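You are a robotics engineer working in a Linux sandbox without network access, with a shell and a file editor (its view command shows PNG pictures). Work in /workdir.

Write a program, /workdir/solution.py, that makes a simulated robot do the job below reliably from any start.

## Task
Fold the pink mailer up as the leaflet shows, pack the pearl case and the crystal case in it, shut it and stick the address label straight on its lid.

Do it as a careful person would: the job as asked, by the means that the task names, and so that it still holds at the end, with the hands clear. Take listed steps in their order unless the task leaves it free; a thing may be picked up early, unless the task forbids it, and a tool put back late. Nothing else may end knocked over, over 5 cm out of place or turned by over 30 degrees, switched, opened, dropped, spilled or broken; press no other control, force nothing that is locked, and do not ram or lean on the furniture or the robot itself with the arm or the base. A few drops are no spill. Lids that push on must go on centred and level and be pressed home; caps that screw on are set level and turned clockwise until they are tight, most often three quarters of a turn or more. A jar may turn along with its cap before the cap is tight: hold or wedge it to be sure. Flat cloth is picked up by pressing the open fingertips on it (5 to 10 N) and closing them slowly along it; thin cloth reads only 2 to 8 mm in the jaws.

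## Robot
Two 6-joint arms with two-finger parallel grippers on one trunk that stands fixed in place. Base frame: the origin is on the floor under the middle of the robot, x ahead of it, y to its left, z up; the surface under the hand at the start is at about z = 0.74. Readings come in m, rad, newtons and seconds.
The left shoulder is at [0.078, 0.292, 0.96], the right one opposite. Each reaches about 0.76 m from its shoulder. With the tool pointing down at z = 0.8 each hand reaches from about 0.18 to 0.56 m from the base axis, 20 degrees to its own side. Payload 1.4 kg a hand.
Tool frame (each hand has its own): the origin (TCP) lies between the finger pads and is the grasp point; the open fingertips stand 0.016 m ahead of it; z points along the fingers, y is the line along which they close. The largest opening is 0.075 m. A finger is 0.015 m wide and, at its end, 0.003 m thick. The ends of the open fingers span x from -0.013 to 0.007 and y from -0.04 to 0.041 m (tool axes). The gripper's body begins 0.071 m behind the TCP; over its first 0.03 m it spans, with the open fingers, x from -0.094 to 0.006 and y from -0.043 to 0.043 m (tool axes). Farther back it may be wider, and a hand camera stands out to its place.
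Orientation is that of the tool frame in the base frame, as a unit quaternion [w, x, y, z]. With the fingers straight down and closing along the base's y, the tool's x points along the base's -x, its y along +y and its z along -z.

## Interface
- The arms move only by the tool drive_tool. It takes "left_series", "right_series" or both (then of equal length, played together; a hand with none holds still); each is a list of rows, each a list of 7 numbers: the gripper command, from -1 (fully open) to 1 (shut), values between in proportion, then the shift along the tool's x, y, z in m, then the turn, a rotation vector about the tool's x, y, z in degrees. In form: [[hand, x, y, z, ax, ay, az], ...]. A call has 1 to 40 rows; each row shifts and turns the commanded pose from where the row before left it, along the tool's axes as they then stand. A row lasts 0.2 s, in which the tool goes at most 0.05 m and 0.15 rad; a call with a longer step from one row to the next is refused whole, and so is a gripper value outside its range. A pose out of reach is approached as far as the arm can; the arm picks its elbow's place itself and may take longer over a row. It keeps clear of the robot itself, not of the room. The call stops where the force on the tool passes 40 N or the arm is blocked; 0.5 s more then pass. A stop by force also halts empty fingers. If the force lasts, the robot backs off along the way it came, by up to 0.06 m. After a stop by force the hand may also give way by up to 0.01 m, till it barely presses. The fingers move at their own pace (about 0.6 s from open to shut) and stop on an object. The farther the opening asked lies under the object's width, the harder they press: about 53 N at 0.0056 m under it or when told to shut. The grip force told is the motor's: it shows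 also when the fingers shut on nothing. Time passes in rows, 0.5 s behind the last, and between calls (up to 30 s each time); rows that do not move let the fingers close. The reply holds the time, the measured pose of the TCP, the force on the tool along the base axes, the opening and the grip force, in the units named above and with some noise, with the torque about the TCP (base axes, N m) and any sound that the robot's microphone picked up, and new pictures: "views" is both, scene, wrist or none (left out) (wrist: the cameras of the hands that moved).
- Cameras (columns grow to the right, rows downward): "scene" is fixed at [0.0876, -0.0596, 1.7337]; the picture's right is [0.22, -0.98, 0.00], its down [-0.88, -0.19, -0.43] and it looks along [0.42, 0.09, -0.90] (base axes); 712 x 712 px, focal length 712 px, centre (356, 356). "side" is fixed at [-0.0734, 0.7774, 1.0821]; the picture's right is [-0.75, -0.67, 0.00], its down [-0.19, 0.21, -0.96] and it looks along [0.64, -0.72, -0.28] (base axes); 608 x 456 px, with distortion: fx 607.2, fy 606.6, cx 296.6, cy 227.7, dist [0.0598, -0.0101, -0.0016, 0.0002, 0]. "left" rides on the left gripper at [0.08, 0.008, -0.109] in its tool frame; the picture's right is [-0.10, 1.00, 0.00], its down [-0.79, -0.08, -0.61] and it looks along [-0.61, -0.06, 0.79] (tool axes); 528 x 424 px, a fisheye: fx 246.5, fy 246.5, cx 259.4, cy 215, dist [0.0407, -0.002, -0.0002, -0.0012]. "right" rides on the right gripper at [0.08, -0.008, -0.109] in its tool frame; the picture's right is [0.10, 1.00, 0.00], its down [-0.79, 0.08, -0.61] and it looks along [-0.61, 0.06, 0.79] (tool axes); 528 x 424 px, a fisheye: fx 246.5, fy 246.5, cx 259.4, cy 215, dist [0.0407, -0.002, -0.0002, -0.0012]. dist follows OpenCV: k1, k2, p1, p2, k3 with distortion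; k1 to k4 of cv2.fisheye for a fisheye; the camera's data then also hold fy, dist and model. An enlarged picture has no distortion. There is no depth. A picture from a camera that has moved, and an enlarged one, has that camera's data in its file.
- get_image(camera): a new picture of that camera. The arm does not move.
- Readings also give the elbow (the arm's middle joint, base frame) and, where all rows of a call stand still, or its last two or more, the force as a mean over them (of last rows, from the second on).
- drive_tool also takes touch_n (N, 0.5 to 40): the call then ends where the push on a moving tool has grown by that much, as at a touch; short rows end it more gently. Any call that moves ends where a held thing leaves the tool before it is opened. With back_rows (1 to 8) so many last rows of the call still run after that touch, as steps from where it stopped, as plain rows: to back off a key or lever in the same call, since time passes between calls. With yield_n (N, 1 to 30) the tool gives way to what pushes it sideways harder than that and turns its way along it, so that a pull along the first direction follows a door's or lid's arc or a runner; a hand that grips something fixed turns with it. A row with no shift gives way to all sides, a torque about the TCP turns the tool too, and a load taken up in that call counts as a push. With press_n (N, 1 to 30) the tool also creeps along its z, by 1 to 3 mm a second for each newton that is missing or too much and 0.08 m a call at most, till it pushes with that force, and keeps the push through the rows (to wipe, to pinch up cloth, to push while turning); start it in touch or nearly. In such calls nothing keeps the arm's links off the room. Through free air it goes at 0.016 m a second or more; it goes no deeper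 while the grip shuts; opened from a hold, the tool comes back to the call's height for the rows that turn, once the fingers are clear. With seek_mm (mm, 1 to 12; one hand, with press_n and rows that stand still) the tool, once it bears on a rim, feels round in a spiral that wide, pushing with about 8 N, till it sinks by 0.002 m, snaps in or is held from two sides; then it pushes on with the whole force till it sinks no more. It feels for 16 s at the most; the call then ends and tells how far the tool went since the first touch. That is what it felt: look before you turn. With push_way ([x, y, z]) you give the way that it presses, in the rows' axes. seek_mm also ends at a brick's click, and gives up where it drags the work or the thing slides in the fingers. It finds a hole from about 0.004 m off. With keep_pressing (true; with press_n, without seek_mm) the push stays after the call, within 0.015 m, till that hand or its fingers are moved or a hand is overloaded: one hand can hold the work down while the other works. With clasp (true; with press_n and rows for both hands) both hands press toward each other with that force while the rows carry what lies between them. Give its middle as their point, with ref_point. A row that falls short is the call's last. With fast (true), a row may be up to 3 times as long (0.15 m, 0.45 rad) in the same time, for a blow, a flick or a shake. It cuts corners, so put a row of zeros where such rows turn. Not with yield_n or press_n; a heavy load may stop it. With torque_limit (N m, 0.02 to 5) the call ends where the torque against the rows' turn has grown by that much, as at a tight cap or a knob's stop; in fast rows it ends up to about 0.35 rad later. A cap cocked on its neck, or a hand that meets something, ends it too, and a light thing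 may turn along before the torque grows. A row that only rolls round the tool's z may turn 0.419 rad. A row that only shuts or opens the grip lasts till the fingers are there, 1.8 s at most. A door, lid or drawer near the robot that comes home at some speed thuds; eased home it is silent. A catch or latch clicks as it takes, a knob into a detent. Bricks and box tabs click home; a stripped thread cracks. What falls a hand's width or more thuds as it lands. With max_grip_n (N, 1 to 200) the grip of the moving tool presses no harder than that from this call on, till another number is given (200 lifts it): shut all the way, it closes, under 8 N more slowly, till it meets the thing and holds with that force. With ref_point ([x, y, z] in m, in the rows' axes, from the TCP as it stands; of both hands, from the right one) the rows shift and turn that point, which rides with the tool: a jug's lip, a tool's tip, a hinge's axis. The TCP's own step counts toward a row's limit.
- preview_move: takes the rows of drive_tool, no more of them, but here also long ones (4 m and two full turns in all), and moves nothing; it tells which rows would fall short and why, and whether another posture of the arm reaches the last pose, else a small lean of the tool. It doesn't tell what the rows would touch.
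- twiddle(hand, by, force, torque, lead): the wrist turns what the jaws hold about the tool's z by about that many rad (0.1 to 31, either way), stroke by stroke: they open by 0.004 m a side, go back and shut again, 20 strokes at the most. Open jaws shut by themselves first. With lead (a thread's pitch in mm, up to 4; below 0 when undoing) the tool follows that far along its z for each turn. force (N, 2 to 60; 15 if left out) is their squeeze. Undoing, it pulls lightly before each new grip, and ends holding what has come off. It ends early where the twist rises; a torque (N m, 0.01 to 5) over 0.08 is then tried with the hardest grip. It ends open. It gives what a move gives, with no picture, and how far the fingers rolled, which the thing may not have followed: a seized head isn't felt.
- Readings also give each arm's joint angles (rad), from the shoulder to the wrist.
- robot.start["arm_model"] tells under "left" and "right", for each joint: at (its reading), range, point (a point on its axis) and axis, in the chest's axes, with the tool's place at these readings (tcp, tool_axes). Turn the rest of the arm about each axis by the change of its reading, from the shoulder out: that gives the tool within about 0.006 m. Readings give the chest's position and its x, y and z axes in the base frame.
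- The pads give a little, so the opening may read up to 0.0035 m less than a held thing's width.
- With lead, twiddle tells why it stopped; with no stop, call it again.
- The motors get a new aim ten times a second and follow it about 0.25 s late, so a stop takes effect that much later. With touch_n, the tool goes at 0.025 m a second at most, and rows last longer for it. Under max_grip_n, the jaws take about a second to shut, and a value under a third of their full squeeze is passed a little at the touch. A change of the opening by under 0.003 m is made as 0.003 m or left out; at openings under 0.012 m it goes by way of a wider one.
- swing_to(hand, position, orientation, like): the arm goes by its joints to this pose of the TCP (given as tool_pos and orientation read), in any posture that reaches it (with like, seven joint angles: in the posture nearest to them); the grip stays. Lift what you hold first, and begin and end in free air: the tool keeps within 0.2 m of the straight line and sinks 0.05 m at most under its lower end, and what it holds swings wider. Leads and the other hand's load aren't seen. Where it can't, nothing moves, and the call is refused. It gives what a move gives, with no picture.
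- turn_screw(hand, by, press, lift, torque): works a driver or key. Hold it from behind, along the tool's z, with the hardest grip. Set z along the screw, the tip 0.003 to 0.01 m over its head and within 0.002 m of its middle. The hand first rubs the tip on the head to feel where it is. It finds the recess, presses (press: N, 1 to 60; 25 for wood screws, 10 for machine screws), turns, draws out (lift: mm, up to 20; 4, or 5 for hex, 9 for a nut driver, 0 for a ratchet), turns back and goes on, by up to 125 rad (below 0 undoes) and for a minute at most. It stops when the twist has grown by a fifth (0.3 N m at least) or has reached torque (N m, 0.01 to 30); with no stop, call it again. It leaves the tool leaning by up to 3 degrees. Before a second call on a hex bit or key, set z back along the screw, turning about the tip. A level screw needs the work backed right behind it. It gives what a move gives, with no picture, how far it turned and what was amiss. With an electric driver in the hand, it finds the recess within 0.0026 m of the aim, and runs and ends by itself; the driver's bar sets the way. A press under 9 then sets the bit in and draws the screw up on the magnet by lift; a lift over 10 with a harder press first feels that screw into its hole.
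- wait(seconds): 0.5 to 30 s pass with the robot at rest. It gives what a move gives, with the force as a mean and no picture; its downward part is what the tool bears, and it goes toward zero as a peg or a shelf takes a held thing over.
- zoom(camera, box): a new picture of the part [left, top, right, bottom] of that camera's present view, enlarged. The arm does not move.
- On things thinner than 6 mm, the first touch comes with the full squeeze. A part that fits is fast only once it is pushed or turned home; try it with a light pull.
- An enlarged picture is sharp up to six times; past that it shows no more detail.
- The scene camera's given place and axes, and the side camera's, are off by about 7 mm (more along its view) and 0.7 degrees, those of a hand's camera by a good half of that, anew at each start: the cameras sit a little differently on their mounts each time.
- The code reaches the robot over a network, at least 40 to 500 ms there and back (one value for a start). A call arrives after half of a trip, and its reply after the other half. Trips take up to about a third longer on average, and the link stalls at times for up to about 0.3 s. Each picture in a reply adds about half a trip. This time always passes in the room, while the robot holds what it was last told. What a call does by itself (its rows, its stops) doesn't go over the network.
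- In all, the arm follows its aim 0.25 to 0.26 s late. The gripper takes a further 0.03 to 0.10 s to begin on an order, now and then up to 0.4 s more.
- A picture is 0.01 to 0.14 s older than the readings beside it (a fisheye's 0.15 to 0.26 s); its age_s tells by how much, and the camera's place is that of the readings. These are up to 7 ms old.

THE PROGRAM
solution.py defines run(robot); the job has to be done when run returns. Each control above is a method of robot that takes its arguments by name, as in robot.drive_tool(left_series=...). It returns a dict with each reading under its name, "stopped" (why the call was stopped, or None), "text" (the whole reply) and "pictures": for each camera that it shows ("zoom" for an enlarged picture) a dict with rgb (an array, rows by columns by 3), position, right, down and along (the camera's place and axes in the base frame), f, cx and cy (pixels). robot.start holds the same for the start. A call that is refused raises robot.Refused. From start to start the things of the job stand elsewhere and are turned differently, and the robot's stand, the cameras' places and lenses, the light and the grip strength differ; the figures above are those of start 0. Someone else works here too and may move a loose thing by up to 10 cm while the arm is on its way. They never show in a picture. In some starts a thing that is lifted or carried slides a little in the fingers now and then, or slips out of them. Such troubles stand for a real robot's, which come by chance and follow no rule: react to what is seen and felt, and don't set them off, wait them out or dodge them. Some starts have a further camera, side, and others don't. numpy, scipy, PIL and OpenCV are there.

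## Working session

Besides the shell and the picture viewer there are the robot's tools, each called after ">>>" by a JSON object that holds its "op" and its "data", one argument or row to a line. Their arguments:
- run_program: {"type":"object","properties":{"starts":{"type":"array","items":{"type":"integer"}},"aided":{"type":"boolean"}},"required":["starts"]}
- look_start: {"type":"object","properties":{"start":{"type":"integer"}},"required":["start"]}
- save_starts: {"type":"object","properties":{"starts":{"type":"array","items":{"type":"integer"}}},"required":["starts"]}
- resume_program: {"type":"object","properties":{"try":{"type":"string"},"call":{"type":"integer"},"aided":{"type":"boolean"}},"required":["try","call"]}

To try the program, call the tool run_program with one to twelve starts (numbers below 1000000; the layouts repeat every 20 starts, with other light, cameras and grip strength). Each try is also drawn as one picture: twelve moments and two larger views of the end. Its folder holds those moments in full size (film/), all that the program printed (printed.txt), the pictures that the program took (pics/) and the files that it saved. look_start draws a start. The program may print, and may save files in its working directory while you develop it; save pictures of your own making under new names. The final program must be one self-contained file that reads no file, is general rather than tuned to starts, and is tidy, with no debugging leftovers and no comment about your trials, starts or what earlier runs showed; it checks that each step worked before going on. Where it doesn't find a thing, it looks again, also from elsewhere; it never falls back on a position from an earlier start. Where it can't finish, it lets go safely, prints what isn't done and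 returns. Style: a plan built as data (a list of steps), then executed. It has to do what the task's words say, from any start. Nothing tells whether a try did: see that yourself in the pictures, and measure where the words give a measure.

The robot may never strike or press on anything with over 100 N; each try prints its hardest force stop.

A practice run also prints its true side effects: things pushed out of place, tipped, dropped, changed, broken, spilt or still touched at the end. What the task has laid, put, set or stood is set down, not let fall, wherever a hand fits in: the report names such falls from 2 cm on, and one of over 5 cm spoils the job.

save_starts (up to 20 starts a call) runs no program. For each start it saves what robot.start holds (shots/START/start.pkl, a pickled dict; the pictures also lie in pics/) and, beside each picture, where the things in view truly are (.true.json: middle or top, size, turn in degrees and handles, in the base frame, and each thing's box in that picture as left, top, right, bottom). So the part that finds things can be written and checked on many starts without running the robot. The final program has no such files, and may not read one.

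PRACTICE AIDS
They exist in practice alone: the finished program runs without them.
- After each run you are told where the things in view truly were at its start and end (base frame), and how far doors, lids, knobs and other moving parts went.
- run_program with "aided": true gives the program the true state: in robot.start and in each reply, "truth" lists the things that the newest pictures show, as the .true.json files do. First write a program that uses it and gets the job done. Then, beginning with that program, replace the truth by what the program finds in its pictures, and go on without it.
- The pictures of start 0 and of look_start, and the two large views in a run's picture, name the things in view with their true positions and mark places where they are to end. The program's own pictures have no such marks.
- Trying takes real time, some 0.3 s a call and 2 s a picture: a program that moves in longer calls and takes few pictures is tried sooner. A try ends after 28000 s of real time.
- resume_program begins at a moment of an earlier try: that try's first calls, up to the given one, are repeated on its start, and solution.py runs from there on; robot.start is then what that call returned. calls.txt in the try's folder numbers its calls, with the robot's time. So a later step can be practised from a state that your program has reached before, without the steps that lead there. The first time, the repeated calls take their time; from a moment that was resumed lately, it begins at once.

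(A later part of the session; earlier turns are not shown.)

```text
truly, parts that move: pink mailer front wall turns from 90 (shut) to 0 (open) degrees: 0 at the start, 0 to 146.8 on the way, 89.3 at the end; pink mailer left front ear turns from 90 (shut) to 0 (open) degrees: -0 at the start, -26.1 to 160.5 on the way, 89.8 at the end; pink mailer right lid wing turns from 90 (shut) to 0 (open) degrees: 0 at the start, -0.1 to 153.6 on the way, 89.3 at the end; pink mailer right back ear turns from 90 (shut) to 0 (open) degrees: 0 at the start, 0 to 158.7 on the way, 89.5 at the end; pink mailer lid turns from 90 (shut) to 0 (open) degrees: -0 at the start, -25.5 to 91.5 on the way, 91.3 at the end; pink mailer left outer wall turns from 90 (shut) to 0 (open) degrees: -0 at the start, -0.2 to 90.5 on the way, 89.5 at the end; pink mailer back wall turns from 90 (shut) to 0 (open) degrees: -0 at the start, -0.2 to 91.4 on the way, 91.2 at the end; pink mailer right front ear turns from 90 (shut) to 0 (open) degrees: -0 at the start, -26.1 to 160.2 on the way, 89.5 at the end
Could not peel the label off its feeder: the label has slipped back on its feeder. Not done: peel the label off its feeder; lay the label on the lid; press the label on.

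start 103: the program ran to its end; ended at 1613 s after 729 calls; force stops 0; side effects: none; picture: runs/126_start103/film.png
truly, at the start (base frame, m): pink mailer middle [0.367, 0.02, 0.741], turned 134.0 degrees; pearl case middle [0.463, 0.297, 0.748], turned 81.0 degrees; pink mailer inside top [0.364, 0.017, 0.742], turned 134.0 degrees; crystal case middle [0.331, 0.356, 0.748], turned 149.0 degrees; address label middle [0.522, -0.228, 0.815], turned -98.0 degrees; pink mailer right inner wall middle [0.242, 0.148, 0.741], turned to 0.0 degrees (shut 90.0, open 0.0); pink mailer right wall top middle [0.263, 0.127, 0.741], turned to 0.0 degrees (shut 90.0, open 0.0); pink mailer right front ear middle [0.345, 0.154, 0.741], turned to -0.0 degrees (shut 90.0, open 0.0); pink mailer right outer wall middle [0.284, 0.106, 0.741], turned to -0.0 degrees (shut 90.0, open 0.0); pink mailer right back ear middle [0.233, 0.046, 0.741], turned to 0.0 degrees (shut 90.0, open 0.0); pink mailer front wall middle [0.424, 0.075, 0.741], turned to 0.0 degrees (shut 90.0, open 0.0); pink mailer back wall middle [0.31, -0.036, 0.741], turned to -0.0 degrees (shut 90.0, open 0.0); pink mailer right lid wing middle [0.182, -0.018, 0.741], turned to 0.0 degrees (shut 90.0, open 0.0); pink mailer left lid wing middle [0.324, -0.164, 0.741], turned to 0.0 degrees (shut 90.0, open 0.0); pink mailer tuck flap middle [0.2, -0.142, 0.741], turned to -0.0 degrees (shut 90.0, open 0.0); pink mailer lid middle [0.254, -0.09, 0.741], turned to -0.0 degrees (shut 90.0, open 0.0)
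truly, at the end (base frame, m): pink mailer middle [0.337, -0.001, 0.741], turned -88.0 degrees; pink mailer inside top [0.341, -0.001, 0.742], turned -88.0 degrees; address label middle [0.341, -0.023, 0.795], turned -88.0 degrees; pink mailer left wall top middle [0.334, 0.089, 0.796], turned to 83.8 degrees (shut 90.0, open 0.0); pink mailer right wall top middle [0.339, -0.09, 0.796], turned to 81.5 degrees (shut 90.0, open 0.0); pink mailer left outer wall middle [0.334, 0.091, 0.769], turned to 89.5 degrees (shut 90.0, open 0.0); label feeder middle [0.564, -0.234, 0.777], turned -98.0 degrees; pink mailer left lid wing middle [0.334, 0.082, 0.774], turned to 89.6 degrees (shut 90.0, open 0.0); pink mailer left inner wall middle [0.334, 0.085, 0.77], turned to 95.4 degrees (shut 90.0, open 0.0); pink mailer left front ear middle [0.304, 0.088, 0.767], turned to 89.5 degrees (shut 90.0, open 0.0); pink mailer right outer wall middle [0.339, -0.093, 0.769], turned to 89.5 degrees (shut 90.0, open 0.0); pink mailer right inner wall middle [0.339, -0.087, 0.77], turned to 97.6 degrees (shut 90.0, open 0.0); pink mailer right lid wing middle [0.339, -0.083, 0.774], turned to 90.6 degrees (shut 90.0, open 0.0); pink mailer right front ear middle [0.309, -0.091, 0.767], turned to 89.5 degrees (shut 90.0, open 0.0); pink mailer lid middle [0.337, -0.001, 0.794], turned to 91.2 degrees (shut 90.0, open 0.0); pink mailer back wall middle [0.388, 0.001, 0.769], turned to 91.3 degrees (shut 90.0, open 0.0)
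truly, parts that move: pink mailer right inner wall turns from 90 (shut) to 0 (open) degrees: 0 at the start, 0 to 133.6 on the way, 97.6 at the end; pink mailer right wall top turns from 90 (shut) to 0 (open) degrees: 0 at the start, 0 to 83.8 on the way, 81.5 at the end; pink mailer right front ear turns from 90 (shut) to 0 (open) degrees: -0 at the start, -26 to 162 on the way, 89.5 at the end; pink mailer right outer wall turns from 90 (shut) to 0 (open) degrees: -0 at the start, -0.2 to 90.6 on the way, 89.5 at the end; pink mailer right back ear turns from 90 (shut) to 0 (open) degrees: 0 at the start, 0 to 155.3 on the way, 89.5 at the end; pink mailer front wall turns from 90 (shut) to 0 (open) degrees: 0 at the start, 0 to 146.8 on the way, 89.2 at the end; pink mailer back wall turns from 90 (shut) to 0 (open) degrees: -0 at the start, -0.3 to 91.4 on the way, 91.3 at the end; pink mailer right lid wing turns from 90 (shut) to 0 (open) degrees: 0 at the start, -0.4 to 153 on the way, 90.6 at the end
The mailer is folded, packed, shut and labelled.

start 104: the program ran to its end; ended at 1487 s after 751 calls; force stops 0; side effects: none; picture: runs/126_start104/film.png
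truly, at the start (base frame, m): pink mailer middle [0.337, 0.062, 0.741], turned -176.0 degrees; pearl case middle [0.447, 0.237, 0.748], turned -33.0 degrees; pink mailer inside top [0.338, 0.058, 0.742], turned -176.0 degrees; crystal case middle [0.293, 0.25, 0.748], turned -67.0 degrees; address label middle [0.241, -0.32, 0.815], turned -83.0 degrees; pink mailer right lid wing middle [0.247, -0.104, 0.741], turned to 0.0 degrees (shut 90.0, open 0.0); pink mailer front wall middle [0.332, 0.141, 0.741], turned to 0.0 degrees (shut 90.0, open 0.0); pink mailer right back ear middle [0.232, -0.024, 0.741], turned to 0.0 degrees (shut 90.0, open 0.0); pink mailer lid middle [0.349, -0.095, 0.741], turned to -0.0 degrees (shut 90.0, open 0.0); pink mailer back wall middle [0.343, -0.017, 0.741], turned to -0.0 degrees (shut 90.0, open 0.0); pink mailer tuck flap middle [0.354, -0.17, 0.741], turned to -0.0 degrees (shut 90.0, open 0.0); pink mailer left front ear middle [0.443, 0.148, 0.741], turned to -0.0 degrees (shut 90.0, open 0.0); pink mailer right front ear middle [0.22, 0.132, 0.741], turned to -0.0 degrees (shut 90.0, open 0.0); pink mailer right outer wall middle [0.218, 0.054, 0.741], turned to -0.0 degrees (shut 90.0, open 0.0); pink mailer right wall top middle [0.188, 0.051, 0.741], turned to 0.0 degrees (shut 90.0, open 0.0); pink mailer right inner wall middle [0.159, 0.049, 0.741], turned to 0.0 degrees (shut 90.0, open 0.0)
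truly, at the end (base frame, m): pink mailer middle [0.374, 0.001, 0.741], turned -89.0 degrees; pink mailer inside top [0.378, 0.001, 0.742], turned -89.0 degrees; address label middle [0.375, -0.017, 0.795], turned -88.0 degrees; label feeder middle [0.284, -0.315, 0.777], turned -83.0 degrees; pink mailer right wall top middle [0.376, -0.088, 0.796], turned to 82.6 degrees (shut 90.0, open 0.0); pink mailer left wall top middle [0.372, 0.091, 0.796], turned to 90.4 degrees (shut 90.0, open 0.0); pink mailer right outer wall middle [0.376, -0.091, 0.769], turned to 89.5 degrees (shut 90.0, open 0.0); pink mailer left front ear middle [0.343, 0.09, 0.767], turned to 89.5 degrees (shut 90.0, open 0.0); pink mailer left outer wall middle [0.372, 0.093, 0.769], turned to 89.5 degrees (shut 90.0, open 0.0); pink mailer right inner wall middle [0.376, -0.085, 0.77], turned to 96.5 degrees (shut 90.0, open 0.0); pink mailer right lid wing middle [0.376, -0.081, 0.774], turned to 90.6 degrees (shut 90.0, open 0.0); pink mailer left lid wing middle [0.372, 0.084, 0.774], turned to 89.0 degrees (shut 90.0, open 0.0); pink mailer left inner wall middle [0.373, 0.087, 0.769], turned to 88.8 degrees (shut 90.0, open 0.0); pink mailer right front ear middle [0.346, -0.089, 0.767], turned to 89.5 degrees (shut 90.0, open 0.0); pink mailer lid middle [0.374, 0.001, 0.794], turned to 91.1 degrees (shut 90.0, open 0.0); pink mailer front wall middle [0.322, 0.0, 0.768], turned to 89.1 degrees (shut 90.0, open 0.0)
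truly, parts that move: pink mailer right lid wing turns from 90 (shut) to 0 (open) degrees: 0 at the start, 0 to 153.1 on the way, 90.6 at the end; pink mailer front wall turns from 90 (shut) to 0 (open) degrees: 0 at the start, 0 to 142.3 on the way, 89.1 at the end; pink mailer right back ear turns from 90 (shut) to 0 (open) degrees: 0 at the start, 0 to 156 on the way, 89.5 at the end; pink mailer lid turns from 90 (shut) to 0 (open) degrees: -0 at the start, -25.9 to 91.4 on the way, 91.1 at the end; pink mailer back wall turns from 90 (shut) to 0 (open) degrees: -0 at the start, -0.1 to 91.4 on the way, 91.3 at the end; pink mailer tuck flap turns from 90 (shut) to 0 (open) degrees: -0 at the start, -0 to 128.5 on the way, 88.4 at the end; pink mailer left front ear turns from 90 (shut) to 0 (open) degrees: -0 at the start, -13 to 156.6 on the way, 89.5 at the end; pink mailer right front ear turns from 90 (shut) to 0 (open) degrees: -0 at the start, -13 to 159.5 on the way, 89.5 at the end
The mailer is folded, packed, shut and labelled.

start 105: the program ran to its end; ended at 1306 s after 699 calls; force stops 0; side effects: none; picture: runs/126_start105/film.png
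truly, at the start (base frame, m): pink mailer middle [0.309, 0.01, 0.741], turned -111.0 degrees; pearl case middle [0.498, 0.19, 0.748], turned -151.0 degrees; pink mailer inside top [0.312, 0.009, 0.742], turned -111.0 degrees; crystal case middle [0.366, 0.315, 0.748], turned 56.0 degrees; address label middle [0.394, -0.329, 0.815], turned -105.0 degrees; pink mailer left inner wall middle [0.373, 0.177, 0.741], turned to 0.0 degrees (shut 90.0, open 0.0); pink mailer right back ear middle [0.342, -0.122, 0.741], turned to 0.0 degrees (shut 90.0, open 0.0); pink mailer left wall top middle [0.362, 0.15, 0.741], turned to 0.0 degrees (shut 90.0, open 0.0); pink mailer right outer wall middle [0.266, -0.102, 0.741], turned to -0.0 degrees (shut 90.0, open 0.0); pink mailer right wall top middle [0.255, -0.13, 0.741], turned to 0.0 degrees (shut 90.0, open 0.0); pink mailer left outer wall middle [0.351, 0.122, 0.741], turned to -0.0 degrees (shut 90.0, open 0.0); pink mailer right inner wall middle [0.245, -0.157, 0.741], turned to 0.0 degrees (shut 90.0, open 0.0); pink mailer left front ear middle [0.276, 0.142, 0.741], turned to -0.0 degrees (shut 90.0, open 0.0); pink mailer right lid wing middle [0.42, -0.142, 0.741], turned to 0.0 degrees (shut 90.0, open 0.0); pink mailer left back ear middle [0.421, 0.087, 0.741], turned to 0.0 degrees (shut 90.0, open 0.0); pink mailer right front ear middle [0.196, -0.067, 0.741], turned to -0.0 degrees (shut 90.0, open 0.0)
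truly, at the end (base frame, m): pink mailer middle [0.352, 0.001, 0.741], turned -89.0 degrees; pink mailer inside top [0.356, 0.001, 0.742], turned -89.0 degrees; address label middle [0.352, -0.02, 0.795], turned -89.0 degrees; label feeder middle [0.435, -0.34, 0.777], turned -105.0 degrees; pink mailer left wall top middle [0.35, 0.09, 0.796], turned to 84.5 degrees (shut 90.0, open 0.0); pink mailer right wall top middle [0.353, -0.089, 0.796], turned to 83.0 degrees (shut 90.0, open 0.0); pink mailer left outer wall middle [0.35, 0.093, 0.769], turned to 89.5 degrees (shut 90.0, open 0.0); pink mailer left front ear middle [0.32, 0.089, 0.767], turned to 89.5 degrees (shut 90.0, open 0.0); pink mailer left lid wing middle [0.35, 0.083, 0.774], turned to 88.9 degrees (shut 90.0, open 0.0); pink mailer left inner wall middle [0.35, 0.087, 0.77], turned to 94.7 degrees (shut 90.0, open 0.0); pink mailer right outer wall middle [0.353, -0.092, 0.769], turned to 89.5 degrees (shut 90.0, open 0.0); pink mailer right lid wing middle [0.353, -0.082, 0.774], turned to 90.3 degrees (shut 90.0, open 0.0); pink mailer right inner wall middle [0.353, -0.086, 0.77], turned to 96.2 degrees (shut 90.0, open 0.0); pink mailer right front ear middle [0.323, -0.089, 0.767], turned to 89.5 degrees (shut 90.0, open 0.0); pink mailer lid middle [0.352, 0.001, 0.794], turned to 91.3 degrees (shut 90.0, open 0.0); pink mailer front wall middle [0.299, 0.0, 0.768], turned to 89.3 degrees (shut 90.0, open 0.0)
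truly, parts that move: pink mailer left inner wall turns from 90 (shut) to 0 (open) degrees: 0 at the start, 0 to 135.5 on the way, 94.7 at the end; pink mailer right back ear turns from 90 (shut) to 0 (open) degrees: 0 at the start, 0 to 156.1 on the way, 89.5 at the end; pink mailer left wall top turns from 90 (shut) to 0 (open) degrees: 0 at the start, -4.2 to 85.8 on the way, 84.5 at the end; pink mailer right outer wall turns from 90 (shut) to 0 (open) degrees: -0 at the start, -0.2 to 90.6 on the way, 89.5 at the end; pink mailer right wall top turns from 90 (shut) to 0 (open) degrees: 0 at the start, 0 to 84.9 on the way, 83 at the end; pink mailer left outer wall turns from 90 (shut) to 0 (open) degrees: -0 at the start, -0.2 to 90.5 on the way, 89.5 at the end; pink mailer right inner wall turns from 90 (shut) to 0 (open) degrees: 0 at the start, 0 to 134.6 on the way, 96.2 at the end; pink mailer left front ear turns from 90 (shut) to 0 (open) degrees: -0 at the start, -23.8 to 158 on the way, 89.5 at the end
The mailer is folded, packed, shut and labelled.

start 106: the program ran to its end; ended at 903 s after 469 calls; force stops 0; side effects: none; picture: runs/126_start106/film.png
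truly, at the start (base frame, m): pink mailer middle [0.317, -0.095, 0.741], turned -2.0 degrees; pearl case middle [0.557, 0.241, 0.748], turned -165.0 degrees; pink mailer inside top [0.317, -0.091, 0.742], turned -2.0 degrees; crystal case middle [0.273, 0.255, 0.748], turned -124.0 degrees; address label middle [0.536, -0.3, 0.815], turned -114.0 degrees; pink mailer lid middle [0.322, 0.062, 0.741], turned to -0.0 degrees (shut 90.0, open 0.0); pink mailer tuck flap middle [0.324, 0.137, 0.741], turned to -0.0 degrees (shut 90.0, open 0.0); pink mailer front wall middle [0.315, -0.174, 0.741], turned to 0.0 degrees (shut 90.0, open 0.0); pink mailer back wall middle [0.319, -0.016, 0.741], turned to -0.0 degrees (shut 90.0, open 0.0); pink mailer left lid wing middle [0.219, 0.066, 0.741], turned to 0.0 degrees (shut 90.0, open 0.0); pink mailer right lid wing middle [0.424, 0.061, 0.741], turned to 0.0 degrees (shut 90.0, open 0.0); pink mailer left outer wall middle [0.198, -0.092, 0.741], turned to -0.0 degrees (shut 90.0, open 0.0); pink mailer left front ear middle [0.203, -0.17, 0.741], turned to -0.0 degrees (shut 90.0, open 0.0); pink mailer right outer wall middle [0.437, -0.099, 0.741], turned to -0.0 degrees (shut 90.0, open 0.0); pink mailer right front ear middle [0.427, -0.176, 0.741], turned to -0.0 degrees (shut 90.0, open 0.0); pink mailer left back ear middle [0.208, -0.014, 0.741], turned to 0.0 degrees (shut 90.0, open 0.0)
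truly, at the end (base frame, m): pink mailer middle [0.384, -0.035, 0.741], turned -94.0 degrees; pearl case middle [0.387, -0.065, 0.75], turned 176.0 degrees; pink mailer inside top [0.388, -0.035, 0.742], turned -94.0 degrees; crystal case middle [0.273, 0.255, 0.748], turned -124.0 degrees; address label middle [0.536, -0.3, 0.815], turned -114.0 degrees; pink mailer left front ear middle [0.36, 0.056, 0.767], turned to 89.4 degrees (shut 90.0, open 0.0); pink mailer left wall top middle [0.389, 0.054, 0.796], turned to 84.6 degrees (shut 90.0, open 0.0); pink mailer left outer wall middle [0.39, 0.057, 0.769], turned to 89.5 degrees (shut 90.0, open 0.0); pink mailer left inner wall middle [0.389, 0.051, 0.77], turned to 94.6 degrees (shut 90.0, open 0.0); pink mailer left lid wing middle [0.444, 0.064, 0.848], turned to -0.1 degrees (shut 90.0, open 0.0); pink mailer front wall middle [0.331, -0.031, 0.768], turned to 89.4 degrees (shut 90.0, open 0.0); pink mailer lid middle [0.437, -0.038, 0.847], turned to -1.5 degrees (shut 90.0, open 0.0); pink mailer back wall middle [0.436, -0.038, 0.769], turned to 89.9 degrees (shut 90.0, open 0.0); pink mailer tuck flap middle [0.439, -0.039, 0.921], turned to 0.2 degrees (shut 90.0, open 0.0); pink mailer right wall top middle [0.378, -0.124, 0.796], turned to 83.4 degrees (shut 90.0, open 0.0); pink mailer right inner wall middle [0.378, -0.121, 0.77], turned to 95.8 degrees (shut 90.0, open 0.0)
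truly, parts that move: pink mailer lid turns from 90 (shut) to 0 (open) degrees: -0 at the start, -1.5 to 0.1 on the way, -1.5 at the end; pink mailer tuck flap turns from 90 (shut) to 0 (open) degrees: -0 at the start, -0 to 0.3 on the way, 0.2 at the end; pink mailer front wall turns from 90 (shut) to 0 (open) degrees: 0 at the start, 0 to 146.5 on the way, 89.4 at the end; pink mailer back wall turns from 90 (shut) to 0 (open) degrees: -0 at the start, -0.1 to 91.1 on the way, 89.9 at the end; pink mailer left lid wing turns from 90 (shut) to 0 (open) degrees: 0 at the start, -0.1 to 1.3 on the way, -0.1 at the end; pink mailer right lid wing turns from 90 (shut) to 0 (open) degrees: 0 at the start, 0 to 0.4 on the way, 0.3 at the end; pink mailer left outer wall turns from 90 (shut) to 0 (open) degrees: -0 at the start, -0.7 to 90.6 on the way, 89.5 at the end; pink mailer left front ear turns from 90 (shut) to 0 (open) degrees: -0 at the start, -25.2 to 157.8 on the way, 89.4 at the end
Could not pack the crystal case: a pose lies out of the right arm's reach. Not done: pack the crystal case; fold the right wing; fold the left wing; fold the tuck flap; shut the lid; peel the label off its feeder; lay the label on the lid; press the label on.

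start 107: the program ran to its end; ended at 1719 s after 838 calls; force stops 0; side effects: none; picture: runs/126_start107/film.png
truly, at the start (base frame, m): pink mailer middle [0.25, -0.116, 0.741], turned -114.0 degrees; pearl case middle [0.266, 0.149, 0.748], turned -55.0 degrees; pink mailer inside top [0.253, -0.117, 0.742], turned -114.0 degrees; crystal case middle [0.412, 0.093, 0.748], turned -143.0 degrees; address label middle [0.459, -0.461, 0.815], turned -64.0 degrees; pink mailer right back ear middle [0.275, -0.25, 0.741], turned to 0.0 degrees (shut 90.0, open 0.0); pink mailer right lid wing middle [0.353, -0.274, 0.741], turned to 0.0 degrees (shut 90.0, open 0.0); pink mailer back wall middle [0.323, -0.148, 0.741], turned to -0.0 degrees (shut 90.0, open 0.0); pink mailer lid middle [0.394, -0.18, 0.741], turned to -0.0 degrees (shut 90.0, open 0.0); pink mailer right outer wall middle [0.201, -0.225, 0.741], turned to -0.0 degrees (shut 90.0, open 0.0); pink mailer left wall top middle [0.311, 0.021, 0.741], turned to 0.0 degrees (shut 90.0, open 0.0); pink mailer left front ear middle [0.224, 0.018, 0.741], turned to -0.0 degrees (shut 90.0, open 0.0); pink mailer right wall top middle [0.189, -0.252, 0.741], turned to 0.0 degrees (shut 90.0, open 0.0); pink mailer left inner wall middle [0.323, 0.048, 0.741], turned to 0.0 degrees (shut 90.0, open 0.0); pink mailer left outer wall middle [0.299, -0.007, 0.741], turned to -0.0 degrees (shut 90.0, open 0.0); pink mailer right inner wall middle [0.177, -0.279, 0.741], turned to 0.0 degrees (shut 90.0, open 0.0)
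truly, at the end (base frame, m): pink mailer middle [0.348, 0.013, 0.741], turned -87.0 degrees; pink mailer inside top [0.352, 0.014, 0.742], turned -87.0 degrees; address label middle [0.342, -0.011, 0.795], turned -87.0 degrees; pink mailer left wall top middle [0.343, 0.103, 0.796], turned to 85.5 degrees (shut 90.0, open 0.0); pink mailer right wall top middle [0.354, -0.076, 0.796], turned to 82.2 degrees (shut 90.0, open 0.0); pink mailer left outer wall middle [0.343, 0.106, 0.769], turned to 89.5 degrees (shut 90.0, open 0.0); pink mailer left front ear middle [0.313, 0.101, 0.767], turned to 89.5 degrees (shut 90.0, open 0.0); pink mailer left lid wing middle [0.344, 0.096, 0.774], turned to 89.6 degrees (shut 90.0, open 0.0); pink mailer left inner wall middle [0.343, 0.099, 0.769], turned to 93.7 degrees (shut 90.0, open 0.0); pink mailer right outer wall middle [0.354, -0.079, 0.769], turned to 89.5 degrees (shut 90.0, open 0.0); pink mailer right inner wall middle [0.353, -0.073, 0.77], turned to 96.9 degrees (shut 90.0, open 0.0); pink mailer right lid wing middle [0.353, -0.068, 0.774], turned to 90.5 degrees (shut 90.0, open 0.0); pink mailer right front ear middle [0.324, -0.078, 0.767], turned to 89.5 degrees (shut 90.0, open 0.0); label feeder middle [0.498, -0.443, 0.777], turned -64.0 degrees; pink mailer lid middle [0.349, 0.013, 0.794], turned to 91.2 degrees (shut 90.0, open 0.0); pink mailer front wall middle [0.296, 0.01, 0.768], turned to 89.2 degrees (shut 90.0, open 0.0)
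truly, parts that move: pink mailer right back ear turns from 90 (shut) to 0 (open) degrees: 0 at the start, 0 to 156.2 on the way, 89.5 at the end; pink mailer right lid wing turns from 90 (shut) to 0 (open) degrees: 0 at the start, -0.1 to 153 on the way, 90.5 at the end; pink mailer back wall turns from 90 (shut) to 0 (open) degrees: -0 at the start, -0.1 to 91.4 on the way, 91.2 at the end; pink mailer lid turns from 90 (shut) to 0 (open) degrees: -0 at the start, -26.7 to 91.5 on the way, 91.2 at the end; pink mailer right outer wall turns from 90 (shut) to 0 (open) degrees: -0 at the start, -0.2 to 90.5 on the way, 89.5 at the end; pink mailer left wall top turns from 90 (shut) to 0 (open) degrees: 0 at the start, -4.5 to 87 on the way, 85.5 at the end; pink mailer left front ear turns from 90 (shut) to 0 (open) degrees: -0 at the start, -24.9 to 158 on the way, 89.5 at the end; pink mailer right wall top turns from 90 (shut) to 0 (open) degrees: 0 at the start, -1.4 to 84.3 on the way, 82.2 at the end
The mailer is folded, packed, shut and labelled.

start 108: the program ran to its end; ended at 1542 s after 664 calls; force stops 0; side effects: none; picture: runs/126_start108/film.png
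truly, at the start (base frame, m): pink mailer middle [0.341, 0.09, 0.741], turned -108.0 degrees; pearl case middle [0.389, 0.361, 0.748], turned -78.0 degrees; pink mailer inside top [0.345, 0.089, 0.742], turned -108.0 degrees; crystal case middle [0.507, 0.306, 0.748], turned 82.0 degrees; address label middle [0.568, -0.261, 0.815], turned -61.0 degrees; pink mailer right wall top middle [0.295, -0.052, 0.741], turned to 0.0 degrees (shut 90.0, open 0.0); pink mailer right inner wall middle [0.285, -0.08, 0.741], turned to 0.0 degrees (shut 90.0, open 0.0); pink mailer right outer wall middle [0.304, -0.024, 0.741], turned to -0.0 degrees (shut 90.0, open 0.0); pink mailer right front ear middle [0.232, 0.008, 0.741], turned to -0.0 degrees (shut 90.0, open 0.0); pink mailer left front ear middle [0.301, 0.221, 0.741], turned to -0.0 degrees (shut 90.0, open 0.0); pink mailer left outer wall middle [0.378, 0.204, 0.741], turned to -0.0 degrees (shut 90.0, open 0.0); pink mailer left wall top middle [0.387, 0.232, 0.741], turned to 0.0 degrees (shut 90.0, open 0.0); pink mailer left inner wall middle [0.396, 0.26, 0.741], turned to 0.0 degrees (shut 90.0, open 0.0); pink mailer right back ear middle [0.38, -0.04, 0.741], turned to 0.0 degrees (shut 90.0, open 0.0); pink mailer front wall middle [0.266, 0.115, 0.741], turned to 0.0 degrees (shut 90.0, open 0.0); pink mailer left back ear middle [0.45, 0.172, 0.741], turned to 0.0 degrees (shut 90.0, open 0.0)
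truly, at the end (base frame, m): pink mailer middle [0.334, -0.003, 0.741], turned -88.0 degrees; pink mailer inside top [0.338, -0.003, 0.742], turned -88.0 degrees; address label middle [0.335, -0.023, 0.795], turned -89.0 degrees; pink mailer left wall top middle [0.331, 0.086, 0.796], turned to 83.5 degrees (shut 90.0, open 0.0); pink mailer right wall top middle [0.336, -0.093, 0.796], turned to 83.0 degrees (shut 90.0, open 0.0); pink mailer left outer wall middle [0.331, 0.089, 0.769], turned to 89.5 degrees (shut 90.0, open 0.0); pink mailer left lid wing middle [0.332, 0.079, 0.774], turned to 88.9 degrees (shut 90.0, open 0.0); pink mailer left inner wall middle [0.331, 0.083, 0.77], turned to 95.7 degrees (shut 90.0, open 0.0); pink mailer right outer wall middle [0.337, -0.095, 0.769], turned to 89.5 degrees (shut 90.0, open 0.0); pink mailer right lid wing middle [0.336, -0.085, 0.774], turned to 90.7 degrees (shut 90.0, open 0.0); pink mailer right inner wall middle [0.336, -0.089, 0.77], turned to 96.1 degrees (shut 90.0, open 0.0); label feeder middle [0.606, -0.24, 0.777], turned -61.0 degrees; pink mailer lid middle [0.334, -0.003, 0.794], turned to 91.2 degrees (shut 90.0, open 0.0); pink mailer back wall middle [0.386, -0.002, 0.769], turned to 91.2 degrees (shut 90.0, open 0.0); pink mailer front wall middle [0.281, -0.005, 0.768], turned to 89.2 degrees (shut 90.0, open 0.0); pink mailer tuck flap middle [0.284, -0.005, 0.767], turned to 88.3 degrees (shut 90.0, open 0.0)
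truly, parts that move: pink mailer right wall top turns from 90 (shut) to 0 (open) degrees: 0 at the start, 0 to 85.2 on the way, 83 at the end; pink mailer right inner wall turns from 90 (shut) to 0 (open) degrees: 0 at the start, -0.1 to 135.6 on the way, 96.1 at the end; pink mailer right outer wall turns from 90 (shut) to 0 (open) degrees: -0 at the start, -0.2 to 90.6 on the way, 89.5 at the end; pink mailer right front ear turns from 90 (shut) to 0 (open) degrees: -0 at the start, -11.1 to 161.5 on the way, 89.5 at the end; pink mailer left front ear turns from 90 (shut) to 0 (open) degrees: -0 at the start, -11.1 to 157.8 on the way, 89.5 at the end; pink mailer left outer wall turns from 90 (shut) to 0 (open) degrees: -0 at the start, -0.2 to 90.5 on the way, 89.5 at the end; pink mailer left wall top turns from 90 (shut) to 0 (open) degrees: 0 at the start, -0.7 to 84.8 on the way, 83.5 at the end; pink mailer left inner wall turns from 90 (shut) to 0 (open) degrees: 0 at the start, 0 to 136.5 on the way, 95.7 at the end
The mailer is folded, packed, shut and labelled.

start 109: the program ran to its end; ended at 1596 s after 779 calls; force stops 0; side effects: none; picture: runs/126_start109/film.png
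truly, at the start (base frame, m): pink mailer middle [0.276, 0.035, 0.741], turned -88.0 degrees; pearl case middle [0.256, 0.308, 0.748], turned -136.0 degrees; pink mailer inside top [0.28, 0.035, 0.742], turned -88.0 degrees; crystal case middle [0.437, 0.226, 0.748], turned 108.0 degrees; address label middle [0.314, -0.338, 0.815], turned -90.0 degrees; pink mailer right wall top middle [0.282, -0.115, 0.741], turned to 0.0 degrees (shut 90.0, open 0.0); pink mailer right outer wall middle [0.281, -0.085, 0.741], turned to -0.0 degrees (shut 90.0, open 0.0); pink mailer right back ear middle [0.358, -0.074, 0.741], turned to 0.0 degrees (shut 90.0, open 0.0); pink mailer right inner wall middle [0.283, -0.144, 0.741], turned to 0.0 degrees (shut 90.0, open 0.0); pink mailer right front ear middle [0.202, -0.08, 0.741], turned to -0.0 degrees (shut 90.0, open 0.0); pink mailer right lid wing middle [0.439, -0.062, 0.741], turned to 0.0 degrees (shut 90.0, open 0.0); pink mailer back wall middle [0.356, 0.038, 0.741], turned to -0.0 degrees (shut 90.0, open 0.0); pink mailer left wall top middle [0.271, 0.184, 0.741], turned to 0.0 degrees (shut 90.0, open 0.0); pink mailer left outer wall middle [0.272, 0.154, 0.741], turned to -0.0 degrees (shut 90.0, open 0.0); pink mailer left inner wall middle [0.27, 0.214, 0.741], turned to 0.0 degrees (shut 90.0, open 0.0); pink mailer left back ear middle [0.35, 0.149, 0.741], turned to 0.0 degrees (shut 90.0, open 0.0)
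truly, at the end (base frame, m): pink mailer middle [0.336, 0.0, 0.741], turned -90.0 degrees; pink mailer inside top [0.34, 0.0, 0.742], turned -90.0 degrees; address label middle [0.336, -0.021, 0.795], turned -90.0 degrees; label feeder middle [0.357, -0.338, 0.777], turned -90.0 degrees; pink mailer left wall top middle [0.336, 0.089, 0.796], turned to 93.5 degrees (shut 90.0, open 0.0); pink mailer right wall top middle [0.336, -0.09, 0.796], turned to 82.3 degrees (shut 90.0, open 0.0); pink mailer left outer wall middle [0.336, 0.092, 0.769], turned to 89.5 degrees (shut 90.0, open 0.0); pink mailer left front ear middle [0.306, 0.089, 0.767], turned to 89.5 degrees (shut 90.0, open 0.0); pink mailer left lid wing middle [0.336, 0.081, 0.774], turned to 92.0 degrees (shut 90.0, open 0.0); pink mailer left inner wall middle [0.336, 0.086, 0.769], turned to 85.8 degrees (shut 90.0, open 0.0); pink mailer right outer wall middle [0.336, -0.092, 0.769], turned to 89.5 degrees (shut 90.0, open 0.0); pink mailer right inner wall middle [0.336, -0.086, 0.77], turned to 96.9 degrees (shut 90.0, open 0.0); pink mailer right lid wing middle [0.336, -0.082, 0.774], turned to 91.0 degrees (shut 90.0, open 0.0); pink mailer right front ear middle [0.306, -0.089, 0.767], turned to 89.5 degrees (shut 90.0, open 0.0); pink mailer lid middle [0.336, 0.0, 0.794], turned to 91.2 degrees (shut 90.0, open 0.0); pink mailer front wall middle [0.283, 0.0, 0.768], turned to 89.2 degrees (shut 90.0, open 0.0)
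truly, parts that move: pink mailer right wall top turns from 90 (shut) to 0 (open) degrees: 0 at the start, -1.5 to 84.3 on the way, 82.3 at the end; pink mailer right outer wall turns from 90 (shut) to 0 (open) degrees: -0 at the start, -0.2 to 90.6 on the way, 89.5 at the end; pink mailer right back ear turns from 90 (shut) to 0 (open) degrees: 0 at the start, 0 to 159 on the way, 89.5 at the end; pink mailer right inner wall turns from 90 (shut) to 0 (open) degrees: 0 at the start, 0 to 133 on the way, 96.9 at the end; pink mailer right front ear turns from 90 (shut) to 0 (open) degrees: -0 at the start, -16.7 to 164.7 on the way, 89.5 at the end; pink mailer right lid wing turns from 90 (shut) to 0 (open) degrees: 0 at the start, 0 to 153.8 on the way, 91 at the end; pink mailer back wall turns from 90 (shut) to 0 (open) degrees: -0 at the start, -0.1 to 91.4 on the way, 91.3 at the end; pink mailer left wall top turns from 90 (shut) to 0 (open) degrees: 0 at the start, 0 to 94.9 on the way, 93.5 at the end
The mailer is folded, packed, shut and labelled.
```

```bash
cd /workdir/runs; ls 126_start100 126_start100/film; cat 126_start100/printed.txt; tail -60 126_start100/calls.txt | cut -c1-200; ls 126_start100/pics | tail -20
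```

```text
126_start100:
calls.txt
film
film.png
pics
printed.txt
solution.py

126_start100/film:
00_0s.png
01_30s.png
02_74s.png
03_98s.png
04_145s.png
05_218s.png
06_350s.png
07_490s.png
08_657s.png
09_771s.png
10_907s.png
11_1045s.png
Could not lock the left side wall: the mailer is not where it was. Not done: lock the left side wall; lock the right side wall; pack the pearl case; pack the crystal case; fold the right wing; fold the left wing; fold the tuck flap; shut the lid; peel the label off its feeder; lay the label on the lid; press the label on.
440 941.0 s get_image
441 943.8 s drive_tool
442 947.3 s drive_tool
443 947.6 s get_image
444 948.0 s zoom
445 948.5 s zoom
446 954.6 s drive_tool
447 954.9 s get_image
448 955.4 s zoom
449 955.8 s zoom
450 960.3 s drive_tool
451 960.5 s get_image
452 963.4 s drive_tool
453 967.0 s drive_tool
454 967.3 s get_image
455 967.8 s zoom
456 968.2 s zoom
457 971.5 s drive_tool
458 971.8 s get_image
459 972.2 s zoom
460 972.6 s zoom
461 977.1 s drive_tool
462 977.4 s get_image
463 980.2 s drive_tool
464 983.9 s drive_tool
465 984.2 s get_image
466 984.6 s zoom
467 985.1 s zoom
468 990.9 s drive_tool
469 991.3 s get_image
470 991.8 s zoom
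471 992.2 s zoom
472 996.8 s drive_tool
473 997.1 s get_image
474 1000.0 s drive_tool
475 1003.7 s drive_tool
476 1004.0 s get_image
477 1004.4 s zoom
478 1004.8 s zoom
479 1008.2 s drive_tool
480 1008.5 s get_image
481 1009.0 s zoom
482 1009.4 s zoom
483 1014.1 s drive_tool
484 1014.4 s get_image
485 1017.2 s drive_tool
486 1020.9 s drive_tool
487 1021.2 s get_image
488 1021.6 s zoom
489 1022.0 s zoom
490 1025.5 s drive_tool
491 1025.8 s get_image
492 1026.2 s zoom
493 1026.7 s zoom
494 1031.4 s drive_tool
495 1031.7 s get_image
496 1034.5 s drive_tool
497 1038.2 s drive_tool
498 1040.4 s drive_tool
499 1044.9 s drive_tool
534_zoom.json
534_zoom.png
535_zoom.json
535_zoom.png
537_left.json
537_left.png
540_left.json
540_left.png
541_zoom.json
541_zoom.png
542_zoom.json
542_zoom.png
544_left.json
544_left.png
545_zoom.json
545_zoom.png
546_zoom.json
546_zoom.png
548_left.json
548_left.png
```

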